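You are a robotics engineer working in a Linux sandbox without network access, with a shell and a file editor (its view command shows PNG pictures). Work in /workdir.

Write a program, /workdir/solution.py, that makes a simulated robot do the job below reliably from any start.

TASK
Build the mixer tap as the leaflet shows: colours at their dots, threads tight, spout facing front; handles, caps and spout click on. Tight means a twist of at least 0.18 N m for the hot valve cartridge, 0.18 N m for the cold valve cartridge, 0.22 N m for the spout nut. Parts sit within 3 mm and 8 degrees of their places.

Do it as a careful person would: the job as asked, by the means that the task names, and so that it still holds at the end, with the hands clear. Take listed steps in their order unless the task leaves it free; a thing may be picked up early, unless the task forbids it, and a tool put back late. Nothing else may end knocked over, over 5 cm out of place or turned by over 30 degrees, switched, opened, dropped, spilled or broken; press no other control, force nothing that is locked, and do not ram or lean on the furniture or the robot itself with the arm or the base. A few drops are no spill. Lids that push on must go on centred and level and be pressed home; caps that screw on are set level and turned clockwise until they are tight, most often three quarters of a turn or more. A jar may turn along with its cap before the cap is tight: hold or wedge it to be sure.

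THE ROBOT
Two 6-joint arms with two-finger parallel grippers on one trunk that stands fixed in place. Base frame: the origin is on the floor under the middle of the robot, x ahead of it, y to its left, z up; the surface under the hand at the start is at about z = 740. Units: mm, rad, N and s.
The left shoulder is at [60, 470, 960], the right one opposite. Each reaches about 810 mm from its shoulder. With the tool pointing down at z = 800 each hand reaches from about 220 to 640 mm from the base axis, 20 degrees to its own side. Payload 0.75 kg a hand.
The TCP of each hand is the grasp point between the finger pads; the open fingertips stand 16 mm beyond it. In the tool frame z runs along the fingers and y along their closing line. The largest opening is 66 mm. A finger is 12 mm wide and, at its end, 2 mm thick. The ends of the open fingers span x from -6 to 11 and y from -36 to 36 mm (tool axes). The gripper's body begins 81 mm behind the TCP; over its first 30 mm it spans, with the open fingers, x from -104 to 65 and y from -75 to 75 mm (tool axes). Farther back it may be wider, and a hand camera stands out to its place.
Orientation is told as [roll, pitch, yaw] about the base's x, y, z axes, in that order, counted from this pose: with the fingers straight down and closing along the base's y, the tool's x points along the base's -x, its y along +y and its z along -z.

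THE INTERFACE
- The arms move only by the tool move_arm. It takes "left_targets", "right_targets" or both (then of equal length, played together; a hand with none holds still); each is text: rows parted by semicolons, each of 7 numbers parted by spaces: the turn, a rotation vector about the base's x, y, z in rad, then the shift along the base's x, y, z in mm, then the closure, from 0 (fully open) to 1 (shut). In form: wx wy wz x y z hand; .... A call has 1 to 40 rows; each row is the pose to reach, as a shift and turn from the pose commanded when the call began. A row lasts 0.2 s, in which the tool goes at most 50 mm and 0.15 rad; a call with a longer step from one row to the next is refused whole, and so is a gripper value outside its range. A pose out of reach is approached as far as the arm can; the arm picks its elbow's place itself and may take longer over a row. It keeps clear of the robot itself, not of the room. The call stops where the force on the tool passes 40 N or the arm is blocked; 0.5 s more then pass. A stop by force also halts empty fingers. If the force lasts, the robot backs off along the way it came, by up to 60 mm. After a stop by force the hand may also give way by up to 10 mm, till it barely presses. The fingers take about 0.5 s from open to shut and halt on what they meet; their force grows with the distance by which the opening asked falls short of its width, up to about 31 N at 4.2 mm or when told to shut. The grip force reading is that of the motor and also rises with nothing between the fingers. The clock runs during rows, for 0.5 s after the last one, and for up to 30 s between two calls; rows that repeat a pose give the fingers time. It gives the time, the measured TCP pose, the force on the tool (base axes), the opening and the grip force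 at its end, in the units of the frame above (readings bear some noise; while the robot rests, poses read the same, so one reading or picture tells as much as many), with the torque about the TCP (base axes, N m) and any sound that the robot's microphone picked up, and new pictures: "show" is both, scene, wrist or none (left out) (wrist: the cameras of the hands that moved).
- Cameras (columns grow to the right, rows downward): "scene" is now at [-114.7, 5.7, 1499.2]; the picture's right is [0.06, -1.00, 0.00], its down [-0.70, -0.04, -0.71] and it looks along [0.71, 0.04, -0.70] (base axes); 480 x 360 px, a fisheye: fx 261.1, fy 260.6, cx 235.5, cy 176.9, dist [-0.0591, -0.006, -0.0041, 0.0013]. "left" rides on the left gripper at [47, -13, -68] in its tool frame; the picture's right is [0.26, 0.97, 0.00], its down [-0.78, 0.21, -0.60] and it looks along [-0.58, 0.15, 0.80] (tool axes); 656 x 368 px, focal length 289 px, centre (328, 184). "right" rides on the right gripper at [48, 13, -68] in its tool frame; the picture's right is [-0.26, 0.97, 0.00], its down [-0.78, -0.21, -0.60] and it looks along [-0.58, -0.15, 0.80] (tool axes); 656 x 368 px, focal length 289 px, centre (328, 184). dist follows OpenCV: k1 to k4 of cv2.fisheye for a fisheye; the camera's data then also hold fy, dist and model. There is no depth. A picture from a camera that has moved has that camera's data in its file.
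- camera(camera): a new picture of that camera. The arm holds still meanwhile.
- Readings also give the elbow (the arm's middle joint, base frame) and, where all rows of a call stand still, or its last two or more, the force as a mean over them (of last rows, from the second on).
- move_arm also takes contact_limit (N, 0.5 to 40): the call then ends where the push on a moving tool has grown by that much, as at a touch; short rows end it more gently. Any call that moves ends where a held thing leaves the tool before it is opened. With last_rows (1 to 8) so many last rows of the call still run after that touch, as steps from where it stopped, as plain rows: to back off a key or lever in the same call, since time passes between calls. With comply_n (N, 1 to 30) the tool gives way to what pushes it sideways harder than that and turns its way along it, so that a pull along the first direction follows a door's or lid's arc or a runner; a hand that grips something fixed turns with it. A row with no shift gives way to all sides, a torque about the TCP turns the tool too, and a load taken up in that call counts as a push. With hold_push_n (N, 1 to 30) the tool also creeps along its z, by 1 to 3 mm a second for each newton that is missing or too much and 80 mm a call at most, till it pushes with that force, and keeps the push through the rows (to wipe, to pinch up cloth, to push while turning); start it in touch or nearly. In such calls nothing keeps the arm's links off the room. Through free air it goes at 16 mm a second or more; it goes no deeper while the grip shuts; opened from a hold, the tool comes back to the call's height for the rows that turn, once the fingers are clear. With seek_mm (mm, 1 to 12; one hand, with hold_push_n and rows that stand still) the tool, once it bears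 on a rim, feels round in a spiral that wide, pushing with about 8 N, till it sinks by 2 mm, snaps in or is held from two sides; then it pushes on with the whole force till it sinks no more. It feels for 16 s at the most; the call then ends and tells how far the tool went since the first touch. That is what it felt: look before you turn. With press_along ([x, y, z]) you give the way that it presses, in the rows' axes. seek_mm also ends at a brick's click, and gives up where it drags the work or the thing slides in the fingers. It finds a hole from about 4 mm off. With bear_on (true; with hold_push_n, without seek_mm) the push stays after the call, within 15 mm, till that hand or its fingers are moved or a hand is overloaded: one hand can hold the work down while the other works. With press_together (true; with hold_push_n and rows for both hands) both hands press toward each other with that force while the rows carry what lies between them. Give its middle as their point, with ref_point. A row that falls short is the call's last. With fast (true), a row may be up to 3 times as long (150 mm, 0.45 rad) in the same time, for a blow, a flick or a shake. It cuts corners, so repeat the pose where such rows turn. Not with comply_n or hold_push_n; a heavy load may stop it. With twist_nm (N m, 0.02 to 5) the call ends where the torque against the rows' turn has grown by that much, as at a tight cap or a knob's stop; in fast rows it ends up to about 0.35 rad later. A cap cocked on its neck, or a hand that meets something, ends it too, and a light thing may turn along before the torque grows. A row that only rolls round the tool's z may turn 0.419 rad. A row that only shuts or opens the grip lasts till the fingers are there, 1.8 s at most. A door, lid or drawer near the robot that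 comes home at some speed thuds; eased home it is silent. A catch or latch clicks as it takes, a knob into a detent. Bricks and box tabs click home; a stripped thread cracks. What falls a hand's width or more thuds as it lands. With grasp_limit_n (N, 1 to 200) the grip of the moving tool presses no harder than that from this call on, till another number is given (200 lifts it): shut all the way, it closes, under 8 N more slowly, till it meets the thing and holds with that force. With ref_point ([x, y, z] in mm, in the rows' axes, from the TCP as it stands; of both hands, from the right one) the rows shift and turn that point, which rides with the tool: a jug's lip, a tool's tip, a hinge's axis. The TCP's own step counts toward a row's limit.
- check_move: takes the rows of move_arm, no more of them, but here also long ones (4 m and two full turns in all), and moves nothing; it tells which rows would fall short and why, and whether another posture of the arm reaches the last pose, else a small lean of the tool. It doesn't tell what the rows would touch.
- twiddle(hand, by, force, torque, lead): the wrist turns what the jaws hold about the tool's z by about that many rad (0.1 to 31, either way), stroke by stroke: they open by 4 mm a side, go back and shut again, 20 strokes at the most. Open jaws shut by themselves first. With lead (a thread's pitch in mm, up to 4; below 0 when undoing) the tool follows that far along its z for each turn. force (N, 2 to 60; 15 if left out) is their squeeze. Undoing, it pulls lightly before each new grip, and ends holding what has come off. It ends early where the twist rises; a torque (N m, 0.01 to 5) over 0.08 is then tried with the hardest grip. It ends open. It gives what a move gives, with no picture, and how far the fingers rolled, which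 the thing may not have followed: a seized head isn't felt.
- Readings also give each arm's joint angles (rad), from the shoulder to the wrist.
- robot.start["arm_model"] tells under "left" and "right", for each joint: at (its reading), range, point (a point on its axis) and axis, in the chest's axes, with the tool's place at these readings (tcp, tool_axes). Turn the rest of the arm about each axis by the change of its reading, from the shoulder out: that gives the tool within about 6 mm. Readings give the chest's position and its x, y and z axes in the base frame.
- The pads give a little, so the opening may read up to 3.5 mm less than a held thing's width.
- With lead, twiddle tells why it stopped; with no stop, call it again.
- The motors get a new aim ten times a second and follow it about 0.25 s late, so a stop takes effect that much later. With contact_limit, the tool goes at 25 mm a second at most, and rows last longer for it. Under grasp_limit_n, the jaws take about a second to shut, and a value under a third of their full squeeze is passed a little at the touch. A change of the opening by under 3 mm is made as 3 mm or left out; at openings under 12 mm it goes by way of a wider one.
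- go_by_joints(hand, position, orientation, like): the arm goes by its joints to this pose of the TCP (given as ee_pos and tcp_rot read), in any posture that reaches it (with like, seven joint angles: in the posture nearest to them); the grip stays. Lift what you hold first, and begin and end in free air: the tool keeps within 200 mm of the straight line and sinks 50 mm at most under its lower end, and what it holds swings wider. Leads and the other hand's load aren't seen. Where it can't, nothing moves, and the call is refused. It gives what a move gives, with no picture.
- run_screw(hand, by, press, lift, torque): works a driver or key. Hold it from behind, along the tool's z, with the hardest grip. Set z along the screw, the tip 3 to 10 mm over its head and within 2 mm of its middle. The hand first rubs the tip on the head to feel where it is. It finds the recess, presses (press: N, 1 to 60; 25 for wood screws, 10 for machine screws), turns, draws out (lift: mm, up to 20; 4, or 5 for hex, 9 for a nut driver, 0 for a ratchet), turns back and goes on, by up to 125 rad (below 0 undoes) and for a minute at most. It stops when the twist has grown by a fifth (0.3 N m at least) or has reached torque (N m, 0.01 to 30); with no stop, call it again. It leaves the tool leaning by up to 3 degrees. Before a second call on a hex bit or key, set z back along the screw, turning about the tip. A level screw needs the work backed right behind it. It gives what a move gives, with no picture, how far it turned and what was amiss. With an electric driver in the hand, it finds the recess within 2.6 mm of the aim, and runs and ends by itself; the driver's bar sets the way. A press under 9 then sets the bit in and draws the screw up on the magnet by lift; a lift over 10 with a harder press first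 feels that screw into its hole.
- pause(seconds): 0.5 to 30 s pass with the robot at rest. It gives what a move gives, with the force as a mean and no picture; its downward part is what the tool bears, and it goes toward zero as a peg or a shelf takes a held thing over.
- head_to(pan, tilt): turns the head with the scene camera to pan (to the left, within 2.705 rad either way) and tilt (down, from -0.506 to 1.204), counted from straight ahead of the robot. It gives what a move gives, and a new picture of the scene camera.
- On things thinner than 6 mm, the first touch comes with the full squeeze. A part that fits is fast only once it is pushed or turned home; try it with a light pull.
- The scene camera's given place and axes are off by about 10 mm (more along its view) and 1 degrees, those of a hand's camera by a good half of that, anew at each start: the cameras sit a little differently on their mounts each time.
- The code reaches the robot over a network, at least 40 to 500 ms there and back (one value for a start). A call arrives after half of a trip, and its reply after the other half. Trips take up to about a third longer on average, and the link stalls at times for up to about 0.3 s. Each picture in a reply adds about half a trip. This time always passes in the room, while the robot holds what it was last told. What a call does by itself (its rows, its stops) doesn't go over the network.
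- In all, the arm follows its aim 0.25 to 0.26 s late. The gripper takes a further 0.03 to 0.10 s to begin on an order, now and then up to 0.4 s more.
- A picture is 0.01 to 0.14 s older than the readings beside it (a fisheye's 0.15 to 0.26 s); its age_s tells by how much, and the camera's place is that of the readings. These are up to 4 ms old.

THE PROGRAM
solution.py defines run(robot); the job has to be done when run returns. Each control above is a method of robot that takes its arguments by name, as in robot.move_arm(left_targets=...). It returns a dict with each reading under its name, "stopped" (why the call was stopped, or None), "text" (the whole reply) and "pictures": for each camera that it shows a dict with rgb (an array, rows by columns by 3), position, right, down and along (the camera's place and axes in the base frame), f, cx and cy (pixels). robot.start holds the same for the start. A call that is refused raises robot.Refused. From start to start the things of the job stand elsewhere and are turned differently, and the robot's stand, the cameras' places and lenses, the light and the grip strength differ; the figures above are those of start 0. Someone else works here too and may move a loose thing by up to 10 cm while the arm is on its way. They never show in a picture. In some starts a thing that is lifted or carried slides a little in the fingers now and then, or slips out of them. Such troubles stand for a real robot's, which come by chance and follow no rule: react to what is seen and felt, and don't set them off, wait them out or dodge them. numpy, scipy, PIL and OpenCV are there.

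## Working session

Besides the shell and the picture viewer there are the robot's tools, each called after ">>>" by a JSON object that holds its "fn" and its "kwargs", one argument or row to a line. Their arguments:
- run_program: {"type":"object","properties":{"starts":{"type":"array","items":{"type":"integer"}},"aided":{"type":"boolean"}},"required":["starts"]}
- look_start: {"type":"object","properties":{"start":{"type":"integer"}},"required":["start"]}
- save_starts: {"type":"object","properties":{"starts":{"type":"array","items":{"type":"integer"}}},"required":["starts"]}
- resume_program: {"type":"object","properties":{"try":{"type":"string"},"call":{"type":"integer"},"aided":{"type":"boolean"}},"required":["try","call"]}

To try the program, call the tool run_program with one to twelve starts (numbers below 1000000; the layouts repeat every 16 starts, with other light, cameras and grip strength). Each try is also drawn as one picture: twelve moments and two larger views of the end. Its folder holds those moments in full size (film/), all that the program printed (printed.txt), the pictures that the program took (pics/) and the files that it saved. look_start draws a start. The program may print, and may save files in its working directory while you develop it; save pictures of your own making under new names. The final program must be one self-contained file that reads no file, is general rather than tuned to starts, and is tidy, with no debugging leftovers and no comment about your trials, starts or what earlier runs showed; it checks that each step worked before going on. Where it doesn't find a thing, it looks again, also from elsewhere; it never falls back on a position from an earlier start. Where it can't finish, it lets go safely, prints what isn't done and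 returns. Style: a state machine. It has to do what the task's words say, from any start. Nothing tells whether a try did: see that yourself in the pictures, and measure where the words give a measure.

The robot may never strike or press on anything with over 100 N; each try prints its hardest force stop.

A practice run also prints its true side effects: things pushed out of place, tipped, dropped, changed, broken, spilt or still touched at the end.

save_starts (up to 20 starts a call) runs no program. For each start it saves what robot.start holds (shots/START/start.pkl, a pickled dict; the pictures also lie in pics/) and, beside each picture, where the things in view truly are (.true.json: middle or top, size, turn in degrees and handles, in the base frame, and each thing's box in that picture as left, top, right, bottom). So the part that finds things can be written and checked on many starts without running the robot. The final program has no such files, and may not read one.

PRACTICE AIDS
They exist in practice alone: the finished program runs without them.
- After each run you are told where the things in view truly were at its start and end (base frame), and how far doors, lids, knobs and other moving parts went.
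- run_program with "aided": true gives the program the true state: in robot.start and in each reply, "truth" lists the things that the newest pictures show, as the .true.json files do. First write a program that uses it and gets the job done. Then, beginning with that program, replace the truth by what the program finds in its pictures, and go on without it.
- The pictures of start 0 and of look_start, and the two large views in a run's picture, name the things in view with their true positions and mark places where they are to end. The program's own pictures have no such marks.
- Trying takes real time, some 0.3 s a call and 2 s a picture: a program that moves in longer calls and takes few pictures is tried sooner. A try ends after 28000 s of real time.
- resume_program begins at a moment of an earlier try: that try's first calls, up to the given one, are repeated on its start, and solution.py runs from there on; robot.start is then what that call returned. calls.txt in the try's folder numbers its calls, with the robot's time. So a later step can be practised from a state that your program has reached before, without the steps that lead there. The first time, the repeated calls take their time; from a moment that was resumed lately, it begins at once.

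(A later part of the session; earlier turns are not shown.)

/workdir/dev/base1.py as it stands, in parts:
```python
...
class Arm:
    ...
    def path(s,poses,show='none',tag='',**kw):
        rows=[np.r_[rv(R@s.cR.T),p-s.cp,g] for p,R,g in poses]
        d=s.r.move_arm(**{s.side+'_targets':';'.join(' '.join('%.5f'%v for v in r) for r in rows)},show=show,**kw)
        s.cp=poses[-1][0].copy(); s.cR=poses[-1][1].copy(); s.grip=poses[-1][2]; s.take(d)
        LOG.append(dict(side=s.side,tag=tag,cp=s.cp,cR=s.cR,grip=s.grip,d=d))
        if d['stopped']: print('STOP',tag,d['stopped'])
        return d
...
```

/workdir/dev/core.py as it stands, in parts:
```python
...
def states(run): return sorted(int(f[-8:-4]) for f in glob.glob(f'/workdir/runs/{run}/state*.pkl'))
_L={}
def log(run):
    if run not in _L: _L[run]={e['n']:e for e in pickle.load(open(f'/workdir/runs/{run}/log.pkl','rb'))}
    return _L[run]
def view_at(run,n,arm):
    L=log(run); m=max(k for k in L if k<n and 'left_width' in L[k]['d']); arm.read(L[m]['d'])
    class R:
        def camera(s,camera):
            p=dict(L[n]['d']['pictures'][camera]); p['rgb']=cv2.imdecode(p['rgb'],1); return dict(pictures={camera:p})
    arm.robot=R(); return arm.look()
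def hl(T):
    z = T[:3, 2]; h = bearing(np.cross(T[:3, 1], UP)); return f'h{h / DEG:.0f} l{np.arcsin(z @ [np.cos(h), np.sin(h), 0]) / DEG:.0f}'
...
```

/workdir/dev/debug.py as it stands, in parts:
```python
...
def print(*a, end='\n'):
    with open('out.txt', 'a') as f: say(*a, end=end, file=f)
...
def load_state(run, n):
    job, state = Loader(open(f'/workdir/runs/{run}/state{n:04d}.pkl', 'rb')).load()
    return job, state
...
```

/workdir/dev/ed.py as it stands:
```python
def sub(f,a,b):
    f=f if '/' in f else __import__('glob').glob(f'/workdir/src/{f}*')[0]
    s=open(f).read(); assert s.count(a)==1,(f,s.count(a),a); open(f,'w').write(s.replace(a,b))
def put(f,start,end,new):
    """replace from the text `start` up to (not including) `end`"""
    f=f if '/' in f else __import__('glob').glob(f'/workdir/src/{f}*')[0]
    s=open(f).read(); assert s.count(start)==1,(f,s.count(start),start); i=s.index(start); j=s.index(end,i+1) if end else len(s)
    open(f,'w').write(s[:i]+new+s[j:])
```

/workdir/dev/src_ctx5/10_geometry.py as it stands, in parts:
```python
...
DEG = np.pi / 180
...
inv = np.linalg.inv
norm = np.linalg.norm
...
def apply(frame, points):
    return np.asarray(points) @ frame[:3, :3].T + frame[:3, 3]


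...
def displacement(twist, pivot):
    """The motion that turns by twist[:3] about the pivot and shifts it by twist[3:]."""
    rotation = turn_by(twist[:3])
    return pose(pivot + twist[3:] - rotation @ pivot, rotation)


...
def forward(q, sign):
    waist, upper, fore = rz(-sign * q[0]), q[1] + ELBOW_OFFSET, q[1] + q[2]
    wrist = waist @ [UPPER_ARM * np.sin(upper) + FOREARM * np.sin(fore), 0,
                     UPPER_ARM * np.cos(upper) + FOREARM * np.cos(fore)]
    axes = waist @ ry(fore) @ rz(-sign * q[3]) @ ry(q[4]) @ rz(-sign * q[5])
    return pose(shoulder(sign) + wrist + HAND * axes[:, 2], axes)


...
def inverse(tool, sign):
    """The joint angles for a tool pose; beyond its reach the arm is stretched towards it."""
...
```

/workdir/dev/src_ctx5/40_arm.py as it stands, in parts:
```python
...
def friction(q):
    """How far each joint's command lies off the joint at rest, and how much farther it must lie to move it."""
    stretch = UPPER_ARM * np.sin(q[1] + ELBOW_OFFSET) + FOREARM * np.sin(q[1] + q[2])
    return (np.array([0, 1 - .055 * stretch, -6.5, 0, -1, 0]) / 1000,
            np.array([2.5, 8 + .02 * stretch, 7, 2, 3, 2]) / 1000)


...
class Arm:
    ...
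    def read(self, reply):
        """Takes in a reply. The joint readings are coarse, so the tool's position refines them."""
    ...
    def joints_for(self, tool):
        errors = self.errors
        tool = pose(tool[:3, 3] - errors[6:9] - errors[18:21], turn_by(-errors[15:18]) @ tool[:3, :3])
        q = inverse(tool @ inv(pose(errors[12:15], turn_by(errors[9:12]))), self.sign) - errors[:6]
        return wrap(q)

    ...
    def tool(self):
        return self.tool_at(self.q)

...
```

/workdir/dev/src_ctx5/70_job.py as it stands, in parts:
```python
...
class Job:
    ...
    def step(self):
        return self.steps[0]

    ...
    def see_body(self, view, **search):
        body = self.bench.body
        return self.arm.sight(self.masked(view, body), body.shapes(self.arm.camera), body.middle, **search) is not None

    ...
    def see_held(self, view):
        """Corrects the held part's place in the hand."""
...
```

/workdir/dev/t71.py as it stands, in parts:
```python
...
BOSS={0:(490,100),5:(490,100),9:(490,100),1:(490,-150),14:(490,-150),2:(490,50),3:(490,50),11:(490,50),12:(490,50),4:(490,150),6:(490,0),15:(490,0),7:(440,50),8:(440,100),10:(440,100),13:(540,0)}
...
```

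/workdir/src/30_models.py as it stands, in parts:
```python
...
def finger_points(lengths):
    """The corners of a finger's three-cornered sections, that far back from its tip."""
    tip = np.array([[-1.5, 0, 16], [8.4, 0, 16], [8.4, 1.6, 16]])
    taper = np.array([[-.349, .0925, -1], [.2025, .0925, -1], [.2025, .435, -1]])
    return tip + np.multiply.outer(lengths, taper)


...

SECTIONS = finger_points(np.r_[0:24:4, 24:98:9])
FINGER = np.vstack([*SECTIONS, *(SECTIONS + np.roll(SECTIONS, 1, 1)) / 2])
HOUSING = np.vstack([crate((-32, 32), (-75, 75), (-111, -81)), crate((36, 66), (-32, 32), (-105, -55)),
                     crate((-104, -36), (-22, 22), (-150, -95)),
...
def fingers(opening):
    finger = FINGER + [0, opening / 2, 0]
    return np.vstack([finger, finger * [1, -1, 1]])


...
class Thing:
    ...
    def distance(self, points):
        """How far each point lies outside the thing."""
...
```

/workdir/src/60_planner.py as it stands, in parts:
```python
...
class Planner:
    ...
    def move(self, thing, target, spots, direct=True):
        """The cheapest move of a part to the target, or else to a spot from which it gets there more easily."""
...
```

View /workdir/pics/m.png

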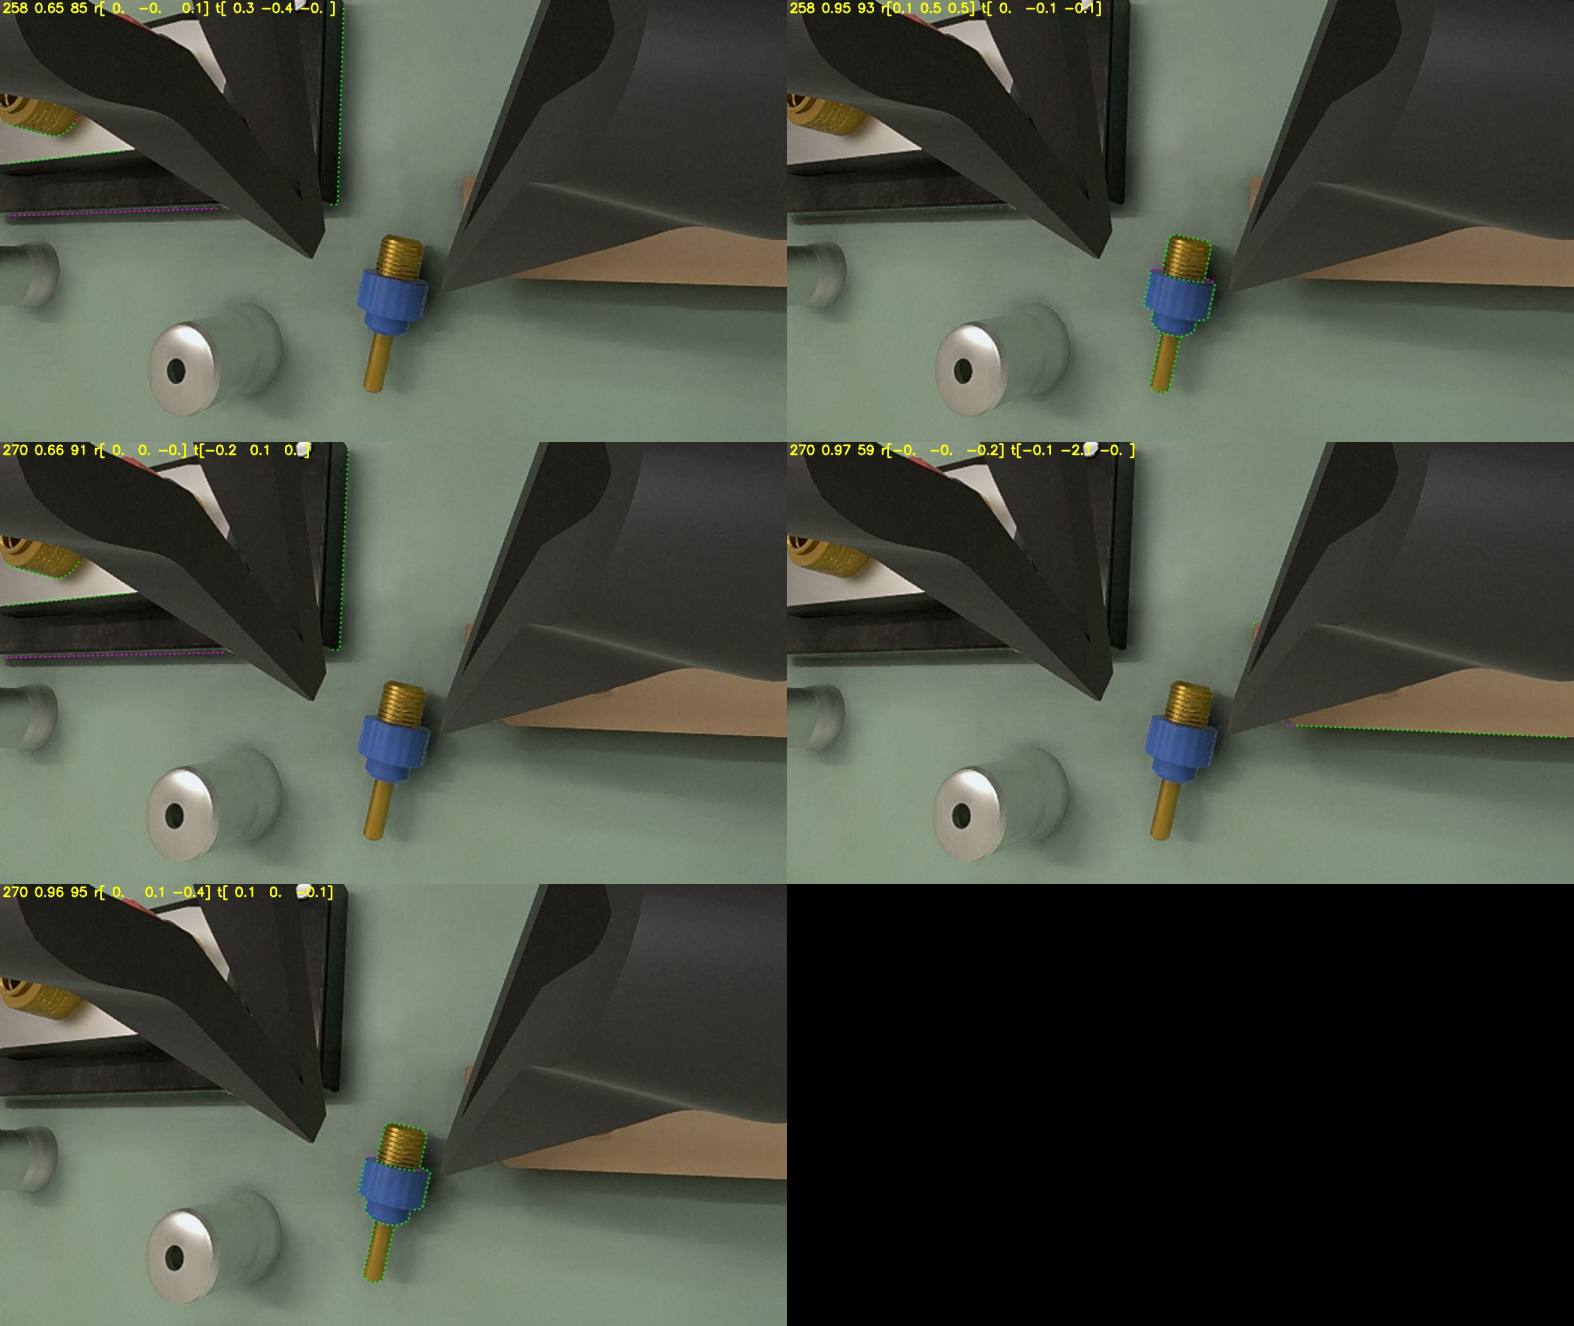

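```bash
cd /workdir; cat > dev/t73.py <<'E'
exec(open('/workdir/dev/core.py').read())
Ls=np.r_[0:24:4,24:98:6]; S=finger_points(Ls)
corner=S[:,0]+S[:,2]-S[:,1]; mid=(S[:,0]+S[:,2])/2
def both(P,w): P=P+[0,w/2,0]; return np.vstack([P,P*[1,-1,1]])
for run in [os.path.basename(d) for r in sys.argv[1:] for d in sorted(glob.glob(f'/workdir/runs/{r}*'))]:
    L=log(run); St=states(run)
    for s,e in zip(St,St[1:]):
        job,st=load_state(run,e); _,st=load_state(run,s)
        if st not in('fetch','insert','screw','choose'): continue
        best=None
        for n in range(s+1,e+1):
            if L[n]['name']!='move_arm': continue
            arm=job.arms['right_targets' in L[n]['kw']]; arm.read(L[n]['d'])
            if arm.tool[2,3]>900: continue
            for t in job.bench.things:
                if job.move and t is job.move.thing: continue
                d=t.distance(apply(arm.tool,both(corner,arm.width))); k=d.argmin()
                if best is None or d[k]<best[0]: best=(d[k].round(1),n,t.name,Ls[k%len(Ls)],t.distance(apply(arm.tool,fingers(arm.width))).min().round(1),arm.width,arm.force.round())
        if best and best[0]<5: print(run[-7:],st,*best)
    _L.clear()
E
python3 dev/t73.py 042 041 040 039 038
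```

```text
start16 insert 4.3 66 body 0 4.3 14.5 [-1.  0.  1.]
start16 insert 3.7 95 body 0 3.7 14.8 [-6.  8.  1.]
start16 screw 2.9 264 seal 0 2.9 25.4 [-4.  4.  1.]
start16 insert 1.1 480 body 0 0.6 32.9 [-1.  2.  3.]
start16 insert -0.8 832 red handle 0 -0.8 17.8 [-1.  4. 14.]
start16 insert 4.3 860 blue handle 0 1.1 17.8 [ 0. -0. -1.]
start17 screw 2.8 230 seal 0 -0.5 25.5 [ -8. -11.  -0.]
start20 insert 4.1 56 body 0 4.1 14.6 [-7.  5.  0.]
start20 screw 2.6 190 seal 0 2.5 25.4 [ 7. -4. -1.]
start20 insert 0.7 418 body 0 0.3 32.1 [ 1. -1.  6.]
start20 insert 0.4 752 red handle 0 0.4 17.8 [ 3. -1. 11.]
start20 insert 0.9 780 blue handle 0 -0.7 17.8 [ 6. -4.  7.]
start21 insert 3.9 62 body 0 3.9 14.4 [-1.  2.  5.]
start21 insert 2.4 99 body 0 2.4 14.4 [-4.  5.  4.]
start22 insert 4.0 58 body 0 2.5 14.6 [-7.  8.  2.]
start22 insert 4.0 99 body 0 2.3 14.6 [-3. -2.  2.]
start22 screw 4.2 396 seal 0 2.5 25.4 [-12. -10.   0.]
start22 insert 4.1 441 body 0 0.0 32.4 [-5. -4.  3.]
start22 choose 0.8 453 body 72 14.2 30.0 [-1. -1.  0.]
start22 insert 2.5 895 blue handle 0 0.6 17.8 [ 3.  3. 10.]
start23 insert 3.4 70 body 0 3.4 14.7 [-1.  3.  4.]
start23 screw 4.0 213 seal 0 4.0 25.2 [ 6. -5.  0.]
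start24 insert 1.2 65 body 0 1.3 14.5 [-4.  3.  3.]
start24 insert 2.6 109 body 0 2.7 14.4 [-5. -6.  1.]
start24 screw 3.3 293 seal 0 3.3 25.5 [ 2. -1.  5.]
start24 screw 4.0 434 seal 0 2.4 25.3 [-4.  4.  5.]
start24 insert 1.6 516 body 0 0.6 32.1 [-2.  2.  8.]
start24 insert 4.6 588 gland ring 0 3.1 42.2 [ 2. -0.  1.]
start24 insert -0.5 1003 red handle 0 -0.5 17.9 [-4.  2. 10.]
start24 insert 0.9 1034 blue handle 0 -0.4 17.9 [  8. -11.  13.]
start25 insert 2.3 67 body 0 2.3 14.5 [-5.  3.  4.]
start25 insert 3.0 95 body 0 3.0 14.5 [-6.  5.  2.]
start25 screw 2.8 201 seal 0 2.7 25.2 [ 1. -2. -4.]
start25 insert 2.5 429 body 0 -0.2 32.1 [-2.  1.  6.]
start25 insert 4.4 453 gland ring 0 2.8 42.6 [-3.  2.  3.]
start25 insert 0.1 873 red handle 0 0.2 17.8 [ 6. -4. 14.]
start25 insert -1.2 909 blue handle 0 -1.2 17.8 [ 7. -7. 13.]
start26 insert 4.9 67 body 0 3.3 14.6 [-3.  2.  1.]
start26 screw 2.4 253 seal 0 2.3 25.3 [ 6. -5. -2.]
start26 insert 1.2 452 body 0 0.2 32.8 [-3. -5.  2.]
start26 insert -0.4 769 red handle 0 -0.4 17.8 [ 2. -2. 17.]
start26 insert 1.4 794 blue handle 0 1.4 17.8 [ 0. -0. -5.]
start29 insert 4.1 103 body 0 4.1 14.6 [1. 2. 1.]
start29 choose 2.7 144 body 0 -1.1 24.4 [ 1. -1.  6.]
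start29 choose 2.0 155 body 0 -1.2 23.1 [-2. -2. 13.]
start29 choose 4.5 184 body 0 1.2 27.6 [-8. -5.  1.]
start29 choose 2.9 195 body 0 1.6 28.3 [2. 1. 2.]
start30 insert 4.9 59 body 0 3.3 14.4 [-5. -4.  1.]
start30 insert 4.2 83 body 0 2.7 14.4 [-4. -3.  2.]
start30 choose 3.1 260 block 30 14.2 36.4 [-2.  1.  5.]
start30 choose 1.6 272 block 30 12.2 35.8 [-4.  3.  5.]
start30 choose 1.3 284 block 30 11.9 36.4 [-3.  3.  6.]
start30 choose 1.3 296 block 30 12.1 36.0 [-4.  4.  5.]
start30 screw 3.4 455 seal 0 3.4 25.6 [-8. -6.  1.]
start30 insert 1.8 508 body 0 0.4 33.0 [ 0. -1.  5.]
start30 insert 4.1 720 seal 0 3.0 35.2 [-7. -5.  9.]
start30 insert 1.1 834 red handle 0 -0.0 17.8 [-2. -2. -2.]
start30 insert -0.5 862 blue handle 0 -0.5 17.8 [-9. -7. 12.]
start31 choose 3.1 45 body 48 9.4 35.7 [0. 1. 5.]
start31 choose 3.4 60 body 48 11.7 36.9 [-0.  0.  2.]
start31 choose 2.4 76 body 54 11.4 33.8 [ 16. -11.  13.]
start31 choose 1.6 86 body 48 11.2 36.9 [-7.  8.  4.]
start31 choose 2.0 126 seal 72 26.6 35.7 [-0.  1. 12.]
start31 choose 2.1 138 body 48 11.2 36.1 [-8.  8.  4.]
start31 choose 1.6 152 body 54 11.4 35.3 [-2.  4. 13.]
start31 choose 1.2 164 body 54 10.9 37.6 [ 2. -1. 17.]
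start31 insert 4.2 187 body 0 2.5 14.8 [-6. -6.  1.]
start31 choose 1.8 203 body 0 0.1 21.7 [-5. -6.  0.]
start31 insert 4.5 215 body 0 2.8 14.4 [-1. -2.  5.]
start31 choose 3.8 233 body 0 1.9 28.1 [2. 1. 4.]
start31 choose 2.8 244 body 0 -0.2 28.5 [ 1.  2. -0.]
_start2 insert 4.0 79 body 0 4.0 14.6 [-0. -0.  2.]
_start2 screw 2.0 240 seal 0 2.0 25.4 [-9.  8.  0.]
_start2 choose 3.7 255 body 8 7.3 36.6 [-4.  2.  2.]
_start2 insert -0.3 806 red handle 0 -2.0 18.0 [ 3. -3.  8.]
_start3 insert 4.7 78 body 0 3.0 14.5 [-2.  3.  2.]
_start3 choose 2.3 119 block 20 9.3 34.5 [ 6. -2. 20.]
_start3 choose 2.3 134 block 24 9.4 36.5 [ 7. -2.  3.]
_start3 screw 3.2 425 seal 0 -0.2 25.5 [9. 7. 0.]
_start3 insert 1.3 453 body 0 0.9 32.2 [-3.  4.  5.]
_start3 insert 2.4 812 red handle 0 -0.8 17.8 [ 1. -2. -6.]
_start3 insert 4.5 844 blue handle 0 1.2 17.8 [2. 2. 8.]
```

```bash
cd /workdir; cat > /tmp/e.py <<'E'
exec(open('/workdir/dev/ed.py').read())
put('30',"SECTIONS = finger_points","HOUSING = ",'''def finger_bulk():
    """Points on the four-sided wedge that a finger needs room for."""
    lengths = np.r_[0:24:4, 24:98:9]
    sections = finger_points(lengths)
    corners = sections[:, 0] + sections[:, 2] - sections[:, 1] + np.outer(lengths.clip(0, 16), [-.07, .07, 0])
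    sections = np.concatenate([sections, corners[:, None]], 1)
    return np.vstack([*sections, *(sections + np.roll(sections, 1, 1)) / 2])


FINGER = finger_bulk()
''')
E
python3 /tmp/e.py; (python3 dev/plan.py 15 14 3 5 4 6 2 0 > /tmp/p1.txt 2>&1 &) ; for p in cartridge shroud nut handle; do echo $p; python3 dev/t71.py $p 042; done
```

```text
cartridge
start16 137 l h10 l50 w 25.4 tilt 1 [-1.6  0.1 -0.1] [-1.2  0.2 -0.6] [-1.2  0.1 -0.6]
start16 152 l h10 l51 w 25.5 tilt 1 [-1.1 -0.  -0.4] [-0.9  0.  -0.6] [-0.6 -0.1 -0.6]
start16 292 l h-10 l70 w 25.4 tilt 1 [ 0.9 -0.3 -0.6] [-0.1 -0.2 -0.9] [ 0.2 -0.2 -0.7]
start17 102 l h-80 l51 w 25.3 tilt 0 [-0.5 -0.5 -1.5] [-0.4 -0.5 -1.3] [-0.3 -0.5 -1.2]
start20 105 l h0 l68 w 25.4 tilt 0 [-0.1 -0.3 -1.3] [-0.2 -0.3 -1. ] [-0.1 -0.3 -0.8]
start20 260 r h-160 l-60 w 25.4 tilt 0 [ 2.3  0.2 -0.4] [ 0.3  0.3 -0. ] [0.4 0.3 0.1]
start22 121 l h-10 l69 w 25.6 tilt 1 [-0.7  0.4 -1.3] [-0.7  0.5 -1.3] [-0.6  0.4 -1.1]
start22 286 l h-20 l59 w 25.6 tilt 1 [-0.2 -0.5 -1. ] [-0.7 -0.5 -1. ] [-0.6 -0.6 -0.9]
start23 127 l h110 l-60 w 25.4 tilt 1 [-0.5 -0.8 -1.1] [-0.3 -0.8 -0.4] [-0.3 -0.7 -0.6]
start24 132 l h169 l-61 w 25.3 tilt 0 [ 0.8 -0.2  0.1] [ 0.2 -0.3  0.1] [ 0.2 -0.3  0.2]
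start24 147 l h169 l-61 w 25.3 tilt 1 [ 1.4  0.6 -0.6] [ 0.9  0.4 -0.4] [ 0.9  0.4 -0.4]
start24 159 l h170 l-62 w 25.3 tilt 3 [ 1.5  0.4 -0.3] [ 0.9  0.2 -0.4] [ 0.9  0.3 -0.2]
start24 319 l h170 l-61 w 25.5 tilt 0 [ 0.3 -0.5 -0.7] [-0.1 -0.6  0. ] [-0.1 -0.6 -0.1]
start24 333 l h170 l-62 w 25.5 tilt 0 [ 1.   0.1 -1.2] [ 0.6  0.1 -0.4] [ 0.5  0.1 -0.6]
start25 115 l h-10 l69 w 25.2 tilt 3 [-0.4  0.1 -0.7] [-0.6  0.2 -1.2] [-0.4  0.1 -1. ]
start25 248 l h-10 l60 w 25.4 tilt 1 [-2.  -0.1 -1. ] [-1.6 -0.2 -1.7] [-1.4 -0.2 -1.6]
start26 150 l h120 l-60 w 25.4 tilt 1 [ 0.8 -0.3  0.6] [ 0.4 -0.3  0.5] [ 0.4 -0.3  0.4]
start26 284 l h-10 l71 w 25.3 tilt 1 [ 0.2  0.5 -0.3] [-0.7  0.6 -0.4] [-0.5  0.6 -1.8]
start30 106 l h-80 l69 w 25.6 tilt 0 [-1.3  0.3 -1.5] [-1.4  0.1 -1.2] [-1.2  0.1 -1.1]
start30 348 r h-1 l69 w 25.6 tilt 2 [-0.9 -0.1 -1. ] [-1.   0.  -0.8] [-0.8 -0.1 -0.7]
shroud
start16 680 l h-40 l9 w 36.1 tilt 1 [-0.4  0.3  0.8] [-0.4  0.1  0.1] [-0.3  0.1  0.1]
start16 695 l h-40 l9 w 36.1 tilt 1 [-0.4 -0.6  0.4] [-0.5 -0.8 -0.2] [-0.5 -0.8 -0.2]
start16 726 r h-150 l-30 w 35.4 tilt 0 [ 0.5 -0.  -0.1] [-0.3  0.1 -0.2] [-0.2  0.1  0.1]
start20 575 l h-30 l-9 w 35.9 tilt 0 [ 0.2 -0.5 -0. ] [ 0.1 -0.6 -0.4] [ 0.1 -0.6 -0.4]
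start20 603 l h-80 l29 w 36.2 tilt 1 [-1.5 -0.3 -0.8] [-1.1 -0.3 -0.6] [-1.1 -0.3 -0.6]
start22 715 l h-40 l10 w 35.2 tilt 0 [-0.2 -0.7 -0.5] [-0.4 -0.8 -0.9] [-0.3 -0.8 -0.9]
start22 747 r h40 l11 w 35.6 tilt 1 [ 0.1 -0.8  0.8] [-0.7 -0.7 -0.2] [-0.6 -0.7 -0.2]
start24 764 l h-40 l-3 w 36.1 tilt 1 [-0.2 -0.1 -1.1] [-0.  -0.2 -1.2] [-0.  -0.2 -1.2]
start24 817 l h90 l-5 w 35.2 tilt 2 [-0.2  0.3  3.3] [-0.7  0.2 -0.3] [0.1 0.3 0.7]
start24 859 l h90 l-11 w 36.0 tilt 1 [0.3 0.2 0.1] [ 0.   0.1 -0.3] [ 0.   0.1 -0.4]
start24 868 l h90 l-12 w 36.0 tilt 1 [ 0.5 -0.2  0.4] [ 0.3 -0.3 -0. ] [ 0.3 -0.3 -0.1]
start25 618 l h-40 l-0 w 35.5 tilt 1 [-1.1  0.5 -1.7] [-0.6  0.5 -1.3] [-0.6  0.5 -1.2]
start25 651 r h20 l39 w 36.1 tilt 1 [ 0.2 -0.7 -0.1] [-0.  -0.6 -1.2] [ 0.  -0.6 -1.3]
start25 667 r h20 l40 w 36.1 tilt 1 [ 0.4 -0.7 -0.2] [ 0.1 -0.6 -1.3] [ 0.2 -0.6 -1.4]
start26 623 l h-40 l9 w 36.2 tilt 0 [-0.9 -0.2  0.4] [-0.7 -0.2  0.1] [-0.7 -0.3  0. ]
start26 660 r h50 l18 w 35.2 tilt 1 [-1.2  0.5  1.9] [-1.4  0.7 -0.8] [-1.5  0.7 -0.7]
start30 667 r h40 l7 w 35.6 tilt 1 [-1.  -0.2  0.6] [-1.  -0.1 -0.1] [-1.  -0.1 -0.1]
start30 710 r h160 l-37 w 35.2 tilt 1 [-0.1  0.3 -0.1] [-0.4  0.3 -0.4] [-0.4  0.3 -0.3]
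nut
start16 523 l h-40 l11 w 43.5 tilt 1 [-1.7 -0.4 -0.2] [-0.5 -0.5 -0.4] [-0.5 -0.5 -0.4]
start20 438 l h-40 l-0 w 42.4 tilt 0 [-0.1 -0.2 -0.7] [-0.2 -0.1 -0.8] [-0.3 -0.1 -0.7]
start22 480 l h-30 l28 w 42.8 tilt 0 [-0.1 -0.4 -0.3] [-0.1 -0.4 -0.3] [-0.1 -0.4 -0.4]
start24 542 l h-170 l-32 w 42.7 tilt 1 [ 0.6 -0.7 -0.7] [ 0.2 -0.8 -0.7] [ 0.2 -0.8 -0.7]
start24 575 l h-170 l-33 w 42.2 tilt 4 [ 1.4 -0.7  0. ] [ 0.7 -0.7  0. ] [-0.7 -0.6 -0.3]
start25 448 l h-160 l-10 w 42.6 tilt 0 [-1.  -0.3 -0.5] [-0.7 -0.2 -0.8] [-0.7 -0.2 -0.8]
start26 473 r h-130 l-30 w 43.2 tilt 0 [ 0.1  0.1 -0.2] [-0.1  0.2 -0.5] [-0.1  0.2 -0.5]
start30 532 r h40 l-2 w 43.4 tilt 1 [-1.3 -0.1 -0.8] [-0.8 -0.2 -0.7] [-0.8 -0.1 -0.7]
handle
start16 759 l h45 l29 w 23.5 tilt 1 [ 0.  -0.6 -0.8] [-0.  -0.5 -1.3] [ 0.  -0.5 -1.4]
start16 791 l h-45 l20 w 23.5 tilt 0 [-0.5 -0.8  0.1] [ 0.  -0.7 -0.6] [-0.  -0.7 -0.6]
start20 634 l h-43 l-10 w 23.2 tilt 1 [ 0.3 -0.3  1.3] [ 0.3 -0.5  0.1] [ 0.3 -0.4  0.2]
start20 698 l h-45 l10 w 23.5 tilt 0 [ 0.2  0.4 -0.6] [ 0.1  0.5 -0.5] [ 0.1  0.5 -0.5]
start20 713 l h-45 l11 w 23.5 tilt 0 [ 0.7 -0.1 -0.8] [ 0.6 -0.  -0.6] [ 0.6 -0.  -0.6]
start22 781 l h-45 l18 w 23.6 tilt 2 [ 1.1 -0.2 -1.5] [ 0.9 -0.1 -1.3] [ 0.9 -0.1 -1.3]
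start22 819 r h45 l10 w 23.6 tilt 1 [ 0.6  0.4 -0.4] [ 0.   0.2 -0.8] [ 0.1  0.2 -0.8]
start24 913 l h-46 l-12 w 23.4 tilt 1 [ 1.5  0.  -0.1] [-0.2  0.  -0.7] [-0.2  0.  -0.8]
start24 954 r h41 l21 w 23.3 tilt 1 [-0.3 -0.   1.3] [-0.1 -0.1  0.1] [-0.1 -0.1  0. ]
start25 698 l h-45 l0 w 23.5 tilt 1 [ 0.1  0.1 -0.3] [ 0.   0.1 -1. ] [-0.   0.1 -1. ]
start25 734 r h46 l30 w 23.7 tilt 1 [-0.4 -0.  -0.6] [ 0.2 -0.1 -0.7] [ 0.1 -0.1 -0.6]
start25 757 r h45 l30 w 23.7 tilt 1 [-0.7  0.5 -0.9] [ 0.1  0.5 -1. ] [ 0.   0.5 -0.9]
start25 769 r h45 l29 w 23.7 tilt 0 [-0.5  0.  -0.2] [ 0.2  0.  -0.2] [ 0.2  0.  -0.1]
start25 809 r h45 l30 w 23.3 tilt 0 [-0.2  0.3 -0.2] [ 0.   0.4 -0.6] [-0.1  0.4 -0.4]
start25 826 r h45 l30 w 23.1 tilt 2 [ 0.6  0.2 -0.8] [ 0.7  0.2 -1.1] [ 0.7  0.3 -1. ]
start26 692 l h-46 l-10 w 23.7 tilt 0 [0.  0.1 0.1] [ 0.1  0.  -0.1] [ 0.1  0.  -0.1]
start26 726 r h-135 l-21 w 23.7 tilt 0 [-0.3 -0.2 -0.5] [-0.4 -0.2 -0.6] [-0.4 -0.2 -0.6]
start30 761 r h45 l7 w 23.6 tilt 1 [ 0.3  0.1 -1.4] [ 0.5  0.  -1.3] [ 0.5  0.  -1.3]
start30 790 r h45 l-13 w 23.6 tilt 2 [ 0.2  0.  -0.5] [-0.1  0.  -0.7] [-0.1  0.  -0.6]
```

```bash
cd /workdir; cat > dev/tr.py <<'E'
exec(open('/workdir/dev/t71.py').read().split("if __name__")[0])
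# trace: run a b [run a b ...]
A=sys.argv[1:]
for run,a,b in zip(A[::3],map(int,A[1::3]),map(int,A[2::3])):
    L=log(run); s=max(s for s in states(run) if s<=a); job,st=load_state(run,s); arm=job.arm; k=int(run.split('start')[1])%16
    seat=np.r_[BOSS[k][0],BOSS[k][1]+job.step.y,740]; print(run,st,job.step,hl(job.move.put),'q',arm.joints_for(job.move.put).round(2))
    for n in range(s+1,b+1):
        e=L[n]; d=e['d']
        if e['name']=='camera':
            v=view_at(run,n,arm)
            if job.held: job.see_held(v)
            job.see_body(v,reach=0); continue
        if e['name']!='move_arm': continue
        rows=np.array([[float(v) for v in r.split()] for r in e['kw'][arm.side+'_targets'].split(';')])
        T=forward(arm.command,arm.sign); arm.command=inverse(displacement(rows[-1,:6],T[:3,3])@T,arm.sign)
        q=arm.q; arm.read(d); P=inv(job.seat(0))@arm.tool@(job.held.place if job.held else np.eye(4))
        tt=[(np.array(t['centre'])-seat).astype(int).tolist()+[t['tilt']] for t in d.get('truth',[]) if job.step.name.split()[-1] in t['name'] and norm(np.array(t['centre'])[:2]-seat[:2])<25]
        if n>=a: print(n,P[:3,3].round(1),'tilt',(P[:2,2]/DEG).round(1),'lag',((arm.command-arm.q-friction(arm.q)[0])*1e3).round().astype(int),'F',arm.force.round().astype(int),'w',arm.width,tt)
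    _L.clear()
E
python3 dev/tr.py 042_start16 136 144 042_start24 131 139 042_start24 146 152 042_start24 318 326 042_start24 541 552  | sed 's/  */ /g'; cat /tmp/p1.txt
```

```text
042_start16 insert Step(name='red cartridge', y=np.float64(76.0), clear=53.2, entry=49.4, rest=43.3, home=38.3) h10 l50 q [ 0.9 0.61 1.81 -1.4 0.71 2.23]
136 [-0.8 0.1 55.8] tilt [0.8 0.3] lag [ 2 16 -1 -2 4 -2] F [-2 2 2] w 25.4 [[1, 0, 87, 1]]
138 [ 0.4 -0.7 54. ] tilt [0.9 0.7] lag [ 3 17 -1 1 5 -5] F [0 1 1] w 25.4 [[2, 0, 86, 1]]
139 [-0.3 -0.6 53.4] tilt [1. 0.6] lag [ 2 11 0 1 3 -7] F [-1 2 1] w 25.4 [[1, 0, 85, 1]]
140 [-0.3 -0.5 52.9] tilt [1. 0.5] lag [ 1 14 0 -5 6 -4] F [-3 4 2] w 25.4 [[1, 0, 85, 1]]
141 [-0.1 -0.4 49.1] tilt [0.9 0.4] lag [ 1 15 0 -2 0 0] F [-2 2 1] w 25.4 [[1, 0, 81, 1]]
142 [ 0.4 -0.5 47.2] tilt [0.6 0.5] lag [ 1 19 -1 0 0 -2] F [-5 2 6] w 25.4 [[1, 0, 79, 1]]
143 [ 0.7 -0.7 46.9] tilt [0.3 0.4] lag [-1 25 0 -1 -8 1] F [-10 6 10] w 25.4 [[1, 0, 79, 1]]
144 [ 1.2 -0.9 46.8] tilt [0.2 0.4] lag [-1 32 0 0 -4 1] F [-10 7 14] w 25.5 [[2, 0, 79, 1]]
042_start24 insert Step(name='red cartridge', y=np.float64(76.0), clear=53.2, entry=49.4, rest=43.3, home=38.3) h169 l-60 q [ 0.93 0.54 2.18 -2.1 0.74 -0.43]
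131 [ 0.6 0.1 55.1] tilt [0.5 0.2] lag [ 7 6 0 18 -14 -17] F [-1 0 2] w 25.3 [[1, 0, 86, 0]]
133 [-0.7 -3.3 51. ] tilt [0.7 0.8] lag [ 7 3 0 27 -3 -24] F [0 0 2] w 25.3 [[0, -3, 82, 1]]
134 [-0.5 -2.1 51. ] tilt [0.6 0.7] lag [ 7 3 0 14 7 -11] F [-1 2 1] w 25.3 [[1, -2, 82, 1]]
135 [ 1.1 -1.9 53.2] tilt [-0.1 0.8] lag [ 7 3 0 17 -4 -14] F [0 0 2] w 25.3 [[2, -2, 84, 0]]
136 [ 0. -0.4 51.7] tilt [0.3 0.4] lag [ 6 3 0 12 -12 -13] F [0 2 0] w 25.3 [[1, 0, 82, 0]]
137 [ 0.4 -1.7 48.8] tilt [-0.1 0.6] lag [ 5 12 0 10 -1 -4] F [0 0 3] w 25.3 [[1, -1, 80, 0]]
138 [ 1. -1.6 48.3] tilt [-0.4 0.9] lag [ 5 18 0 7 0 -1] F [-6 3 9] w 25.3 [[1, -1, 79, 0]]
139 [ 1.2 -1.6 48.2] tilt [-0.9 1.1] lag [ 3 21 0 9 -17 -7] F [-8 6 13] w 25.3 [[1, -1, 79, 1]]
042_start24 insert Step(name='red cartridge', y=np.float64(76.0), clear=53.2, entry=49.4, rest=43.3, home=38.3) h169 l-60 q [ 0.93 0.54 2.18 -2.1 0.74 -0.42]
146 [-0.3 -1.2 55.8] tilt [0.6 0.1] lag [ 3 7 0 11 -3 -9] F [0 0 1] w 25.3 [[1, -1, 86, 1]]
148 [ 0.4 -2. 52.7] tilt [0.2 0.5] lag [ 5 6 -1 24 -1 -20] F [0 0 2] w 25.3 [[1, -2, 83, 1]]
149 [-0. -1. 51.] tilt [0.5 0.1] lag [ 5 4 0 15 -6 -11] F [0 1 2] w 25.3 [[1, -1, 81, 1]]
150 [ 0.3 -1.3 47.8] tilt [-0. 0.7] lag [ 5 11 -2 14 -3 -12] F [-3 1 5] w 25.3 [[1, -1, 79, 0]]
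151 [ 1.2 -1.6 48. ] tilt [-1. 1.1] lag [ 1 14 -2 4 -15 -10] F [-7 6 10] w 25.3 [[1, -1, 79, 1]]
152 [ 1.6 -1.5 48. ] tilt [-1.1 1. ] lag [ 3 20 -2 11 -7 -9] F [-6 4 10] w 25.3 [[2, -1, 79, 1]]
042_start24 insert Step(name='blue cartridge', y=np.float64(-76.0), clear=53.2, entry=49.4, rest=43.3, home=38.3) h169 l-60 q [ 1.13 0.78 1.6 -1.58 0.75 -0.92]
318 [ 0.2 -0.8 58.3] tilt [-0.1 0.4] lag [-1 16 0 3 0 -7] F [0 2 2] w 25.5 [[0, -1, 89, 0]]
320 [ 0.4 -0.6 56.2] tilt [-0.1 0.4] lag [ -1 15 0 4 0 -10] F [0 0 1] w 25.5 [[0, 0, 87, 0]]
321 [ 0.4 -0.4 54.5] tilt [-0.1 0.4] lag [ -1 16 0 5 -4 -12] F [0 0 1] w 25.5 [[0, 0, 86, 1]]
322 [ 0.3 0.1 54. ] tilt [-0.1 0.3] lag [-1 11 0 5 -6 -8] F [-1 2 1] w 25.5 [[0, 0, 85, 0]]
323 [-0. 0.5 49.5] tilt [-0. 0.1] lag [-1 14 0 -4 -5 3] F [0 2 2] w 25.5 [[0, 0, 81, 0]]
324 [ 0.7 -0.7 47.4] tilt [-0.5 0.6] lag [-1 16 0 5 -2 -8] F [-3 3 4] w 25.5 [[0, -1, 79, 1]]
325 [ 1. -1. 47.2] tilt [-0.9 0.7] lag [ -2 20 -1 12 -10 -14] F [-5 5 8] w 25.5 [[0, -1, 79, 1]]
326 [ 1.4 -1.1 47.2] tilt [-1.1 0.7] lag [-1 25 -2 13 -8 -9] F [-5 7 11] w 25.5 [[1, -1, 79, 1]]
042_start24 insert Step(name='nut', y=0, clear=63.3, entry=63.3, rest=53.8, home=47.8) h-171 l-30 q [ 0.97 0.64 1.56 -0.65 0.79 -1.57]
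541 [ 1.8 -0.2 70.2] tilt [-1. 0.2] lag [ 0 12 -7 16 8 -14] F [0 0 0] w 42.7 [[2, -1, 81, 1]]
543 [ 2.3 -1. 69.6] tilt [-0.9 0.4] lag [ 0 19 -7 14 4 -12] F [-2 1 1] w 42.7 [[2, -1, 81, 1]]
544 [ 2.1 -0.8 68.6] tilt [-0.9 0.4] lag [ 0 20 -7 16 7 -14] F [-1 2 1] w 42.7 [[2, -1, 80, 1]]
545 [ 2. -0.6 67.8] tilt [-0.9 0.3] lag [ 0 20 -7 17 6 -17] F [-1 0 2] w 42.7 [[2, -1, 79, 1]]
546 [ 1.5 -0.3 67.4] tilt [-0.7 0.2] lag [ 0 12 -7 12 5 -11] F [-1 1 -1] w 42.7 [[1, -1, 78, 1]]
547 [ 2.2 -0.2 67.7] tilt [-1. 0.3] lag [ 0 11 -7 19 5 -19] F [0 2 0] w 42.7 [[2, -1, 79, 1]]
548 [ 2.2 -0.3 67.6] tilt [-1. 0.3] lag [ 0 11 -7 18 5 -18] F [-2 1 0] w 42.7 [[2, -1, 79, 1]]
549 [ 3. -1.3 66.6] tilt [-1.1 0.6] lag [ 0 18 -7 19 2 -20] F [-1 1 1] w 42.7 [[3, -1, 78, 1]]
550 [ 2.4 -1.6 64.7] tilt [-1. 0.6] lag [ -1 20 -7 17 8 -22] F [-1 1 3] w 42.7 [[2, -2, 76, 1]]
551 [ 2.9 -1.5 64.5] tilt [-1.3 0.3] lag [ -2 24 -7 23 6 -19] F [-2 5 6] w 42.7 [[2, -2, 76, 1]]
552 [ 2.9 -1.6 64.4] tilt [-1.3 0.4] lag [ -2 29 -7 18 9 -14] F [-2 2 6] w 42.7 [[3, -2, 76, 1]]
```

```bash
cd /workdir; python3 dev/tr.py 042_start16 679 688 042_start25 650 659 042_start20 697 705 042_start25 733 747 042_start25 756 762 042_start24 783 792 | sed 's/  */ /g'; cat /tmp/p1.txt
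```

```text
042_start16 insert Step(name='shroud', y=np.float64(76.0), clear=99.6, entry=67.6, rest=41.5, home=41.5) h-40 l10 q [ 0.62 0.63 1.48 -0.03 0.82 0.01]
679 [-0.5 0.8 73.3] tilt [ 0.3 -0.2] lag [ 0 13 -3 4 -6 -3] F [-7 4 1] w 36.1 [[0, 0, 93, 1]]
681 [ 1.9 -0.8 71.4] tilt [0.1 0.1] lag [ 1 16 -1 1 3 -1] F [-3 2 0] w 36.1 [[2, -1, 91, 0]]
682 [-0.8 -0.8 68.7] tilt [0.9 0. ] lag [ 0 13 -1 -3 4 -4] F [-5 3 1] w 36.1 [[0, -1, 89, 1]]
683 [ 0.9 -0.5 69. ] tilt [ 0.5 -0.1] lag [ 0 11 1 -1 -1 -1] F [-2 2 1] w 36.1 [[1, 0, 89, 1]]
684 [-0.1 0.5 68.7] tilt [ 0.7 -0.3] lag [ 0 11 0 2 2 -6] F [-5 4 -1] w 36.1 [[1, 0, 89, 1]]
685 [ 0.7 -1.2 65. ] tilt [ 0.6 -0.1] lag [ 0 16 1 -1 2 1] F [-3 2 1] w 36.1 [[1, -1, 85, 1]]
686 [ 0.2 -0.6 62.3] tilt [ 0.9 -0.3] lag [ 0 18 1 -5 0 5] F [-4 2 3] w 36.1 [[1, -1, 82, 1]]
687 [ 1.2 -1.3 62.2] tilt [ 0.6 -0.1] lag [ 0 26 0 -4 0 4] F [-4 3 9] w 36.1 [[1, -1, 82, 1]]
688 [ 1.2 -1.1 62. ] tilt [ 0.6 -0.2] lag [ 0 33 0 -3 5 4] F [-7 5 10] w 36.1 [[1, -1, 82, 2]]
042_start25 insert Step(name='shroud', y=np.float64(-76.0), clear=99.6, entry=67.6, rest=41.5, home=41.5) h21 l40 q [ 0.97 0.9 1.12 -0.67 0.65 1. ]
650 [-0.5 0.5 74.2] tilt [0.7 0.1] lag [ 0 20 -4 -5 0 2] F [-3 -4 1] w 36.1 [[0, 1, 95, 1]]
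652 [ 0.4 1.5 71.9] tilt [ 0.7 -0.1] lag [ 0 19 -2 -2 2 -1] F [0 1 0] w 36.1 [[0, 2, 93, 1]]
653 [-1.1 -0. 70.6] tilt [1.2 0.3] lag [ 0 12 -2 -6 1 5] F [-4 -5 0] w 36.1 [[-1, 0, 91, 1]]
654 [-0.6 -0.2 70.7] tilt [1.1 0.3] lag [ 0 18 -2 -8 -5 7] F [-2 -2 0] w 36.1 [[0, 0, 91, 1]]
655 [-0.5 -0.4 67.1] tilt [1.1 0.4] lag [ 0 19 -2 -6 -6 5] F [-3 -4 1] w 36.1 [[0, 0, 88, 1]]
656 [-0.2 0.1 62.5] tilt [1.1 0.4] lag [ 0 19 -2 -2 -2 3] F [-2 -3 1] w 36.1 [[0, 1, 83, 1]]
657 [ 0.4 0.3 60.7] tilt [1. 0.3] lag [ 0 22 -1 -3 -3 4] F [-5 -7 4] w 36.1 [[0, 1, 82, 1]]
658 [ 0.9 0.7 61. ] tilt [0.8 0.1] lag [ 0 28 -2 2 -3 -4] F [-6 -6 8] w 36.1 [[1, 1, 82, 1]]
659 [ 0.9 0.7 60.9] tilt [0.8 0.3] lag [ 0 34 -2 4 0 3] F [-8 -9 12] w 36.1 [[1, 1, 82, 1]]
042_start20 insert Step(name='blue handle', y=np.float64(-76.0), clear=99.6, entry=99.6, rest=87.5, home=86) h-44 l10 q [0.73 0.79 1.02 0.06 1.14 0.03]
697 [ 0.4 -0.7 104.1] tilt [-0.2 -0.2] lag [ 0 12 3 -1 0 5] F [ 3 -3 2] w 23.5 [[0, -1, 119, 0]]
699 [ -0.7 0.8 102.1] tilt [-0. -0.4] lag [ 0 20 -3 -1 4 0] F [0 0 1] w 23.5 [[-1, 0, 117, 0]]
700 [ -0.1 -0.1 102.2] tilt [-0.2 -0.2] lag [ 0 12 -2 0 -3 -1] F [0 0 1] w 23.5 [[0, 0, 117, 0]]
701 [ 1.3 -0.7 101.2] tilt [-0.6 -0.1] lag [-1 22 -2 3 1 0] F [-3 2 1] w 23.5 [[1, -1, 116, 1]]
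702 [ 0.3 -1. 97.7] tilt [-0.2 -0.1] lag [ 0 22 -2 -1 6 0] F [-2 2 2] w 23.5 [[0, -1, 113, 0]]
703 [ 0.2 -0.1 96.9] tilt [-0.1 -0.4] lag [ 0 28 -3 -1 -1 -1] F [-8 6 3] w 23.5 [[0, 0, 112, 1]]
704 [ 0.3 -0.2 96.7] tilt [-0.1 -0.4] lag [ 0 35 -2 0 -6 -1] F [-6 6 7] w 23.5 [[0, 0, 112, 1]]
705 [ 0.6 -0.3 96.6] tilt [-0.2 -0.4] lag [-1 41 -1 2 -6 -1] F [-9 9 10] w 23.5 [[0, 0, 112, 1]]
042_start25 insert Step(name='blue handle', y=np.float64(-76.0), clear=99.6, entry=99.6, rest=87.5, home=86) h46 l30 q [ 0.87 0.84 1. -0.06 0.78 0.05]
733 [ -0.8 0.1 106.9] tilt [ 0.3 -0.2] lag [ 0 19 0 -5 -5 4] F [-3 -4 0] w 23.7 [[-1, 0, 122, 1]]
735 [ -0.3 0.5 106.1] tilt [ 0.1 -0.2] lag [ 0 20 0 -5 -3 7] F [-2 -2 2] w 23.7 [[0, 0, 121, 1]]
736 [ 0.2 1.3 104.5] tilt [ 0. -0.4] lag [ 0 22 0 -6 2 8] F [ 0 -1 2] w 23.7 [[0, 1, 119, 1]]
737 [ -0.1 -0.7 102.3] tilt [0.1 0.2] lag [ 0 22 -3 -1 4 8] F [-1 -3 0] w 23.7 [[0, -1, 117, 1]]
738 [-0.2 -0.8 97.7] tilt [0.5 0.1] lag [ 0 21 -2 3 -7 -5] F [-3 -5 0] w 23.7 [[0, -1, 113, 1]]
739 [-0.1 -0.3 95.4] tilt [0.6 0. ] lag [ 2 25 -2 -5 -6 5] F [-4 -5 1] w 23.7 [[0, 0, 110, 1]]
740 [ 0.3 0.6 91.9] tilt [ 0.4 -0.2] lag [ 2 27 -8 0 6 0] F [2 1 2] w 23.7 [[0, 0, 107, 1]]
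741 [ 0.2 0. 87.4] tilt [0.6 0. ] lag [ 2 27 -9 -3 -1 4] F [-4 -5 2] w 23.7 [[0, 0, 102, 1]]
742 [ 0.2 -0.4 86.8] tilt [0.7 0. ] lag [ 2 33 17 -3 19 9] F [10 10 11] w 23.7 [[0, 0, 102, 1]]
743 [ 0.2 -0.5 86.7] tilt [0.6 0.1] lag [ 3 43 20 -3 28 13] F [11 13 14] w 23.7 [[0, 0, 102, 1]]
744 [-0.1 -0.8 86.7] tilt [0.5 0.3] lag [ 2 51 25 1 35 9] F [13 15 13] w 23.7 [[0, 0, 102, 1]]
745 [-0.1 -0.9 86.7] tilt [0.6 0.2] lag [ 2 58 30 3 42 4] F [13 16 13] w 23.7 [[0, 0, 102, 1]]
746 [-0.2 -1.2 86.4] tilt [0.7 0.3] lag [ 4 65 35 0 48 13] F [17 19 16] w 23.7 [[0, 0, 101, 1]]
747 [-0.4 -0.4 85.8] tilt [0.7 0.1] lag [ 4 72 40 -1 59 7] F [ 5 6 -5] w 23.7 [[0, 0, 101, 1]]
042_start25 insert Step(name='blue handle', y=np.float64(-76.0), clear=99.6, entry=99.6, rest=87.5, home=86) h46 l30 q [ 0.87 0.84 1. -0.06 0.78 0.05]
756 [ 0.2 0.5 104.8] tilt [-0.4 -0. ] lag [ 0 20 -3 1 2 2] F [-2 -3 0] w 23.7 [[0, 0, 120, 1]]
758 [ 0.3 -0.7 101.8] tilt [-0.3 0.3] lag [ 0 18 -2 2 -4 -3] F [-2 -2 1] w 23.7 [[1, 0, 117, 1]]
759 [ -0. 1. 100.6] tilt [-0.2 -0.1] lag [ 0 22 -2 -3 -2 3] F [-4 -5 0] w 23.7 [[0, 1, 116, 1]]
760 [-0.5 0.6 97.2] tilt [-0. 0.2] lag [ 0 23 -2 -6 -1 6] F [-4 -6 0] w 23.7 [[0, 1, 112, 0]]
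761 [-0.2 0.3 96.9] tilt [-0.1 0.3] lag [ 0 29 -2 -5 -6 6] F [-4 -5 4] w 23.7 [[0, 0, 112, 0]]
762 [ 0. 0.4 96.7] tilt [-0.2 0.3] lag [ 0 35 -2 -2 -5 6] F [-4 -4 12] w 23.7 [[0, 0, 112, 1]]
042_start24 choose Step(name='shroud', y=np.float64(-76.0), clear=99.6, entry=67.6, rest=41.5, home=41.5) h-41 l0 q [ 0.67 0.6 1.51 0.03 0.98 -0.05]
784 [-191. 106.8 84.5] tilt [-5.3 8.9] lag [ 2 10 13 0 -9 4] F [ 1 -1 2] w 46.4 []
786 [-194.6 112. 47.2] tilt [-5.1 8.6] lag [ 4 11 13 -1 -6 3] F [ 1 -1 3] w 46.4 []
787 [-195.3 113.9 38.6] tilt [-5.5 9.2] lag [ 1 10 0 5 -7 -4] F [-2 3 2] w 46.4 []
788 [-194.8 113. 35.4] tilt [-5.4 9. ] lag [ 1 12 1 7 -5 -6] F [-1 3 2] w 46.4 []
789 [-194.6 112.4 35.3] tilt [-5.5 8.9] lag [ 2 11 3 3 -5 1] F [-2 5 2] w 35.2 []
790 [-193.9 112.2 58.4] tilt [-5.6 9.3] lag [ 0 -25 0 1 -1 -1] F [ 0 -1 -5] w 35.2 []
791 [ 0.3 4.9 163.9] tilt [ 0.5 -11.3] lag [ 3 15 -6 -7 4 12] F [-7 6 -2] w 35.2 [[1, -1, 145, 8]]
```

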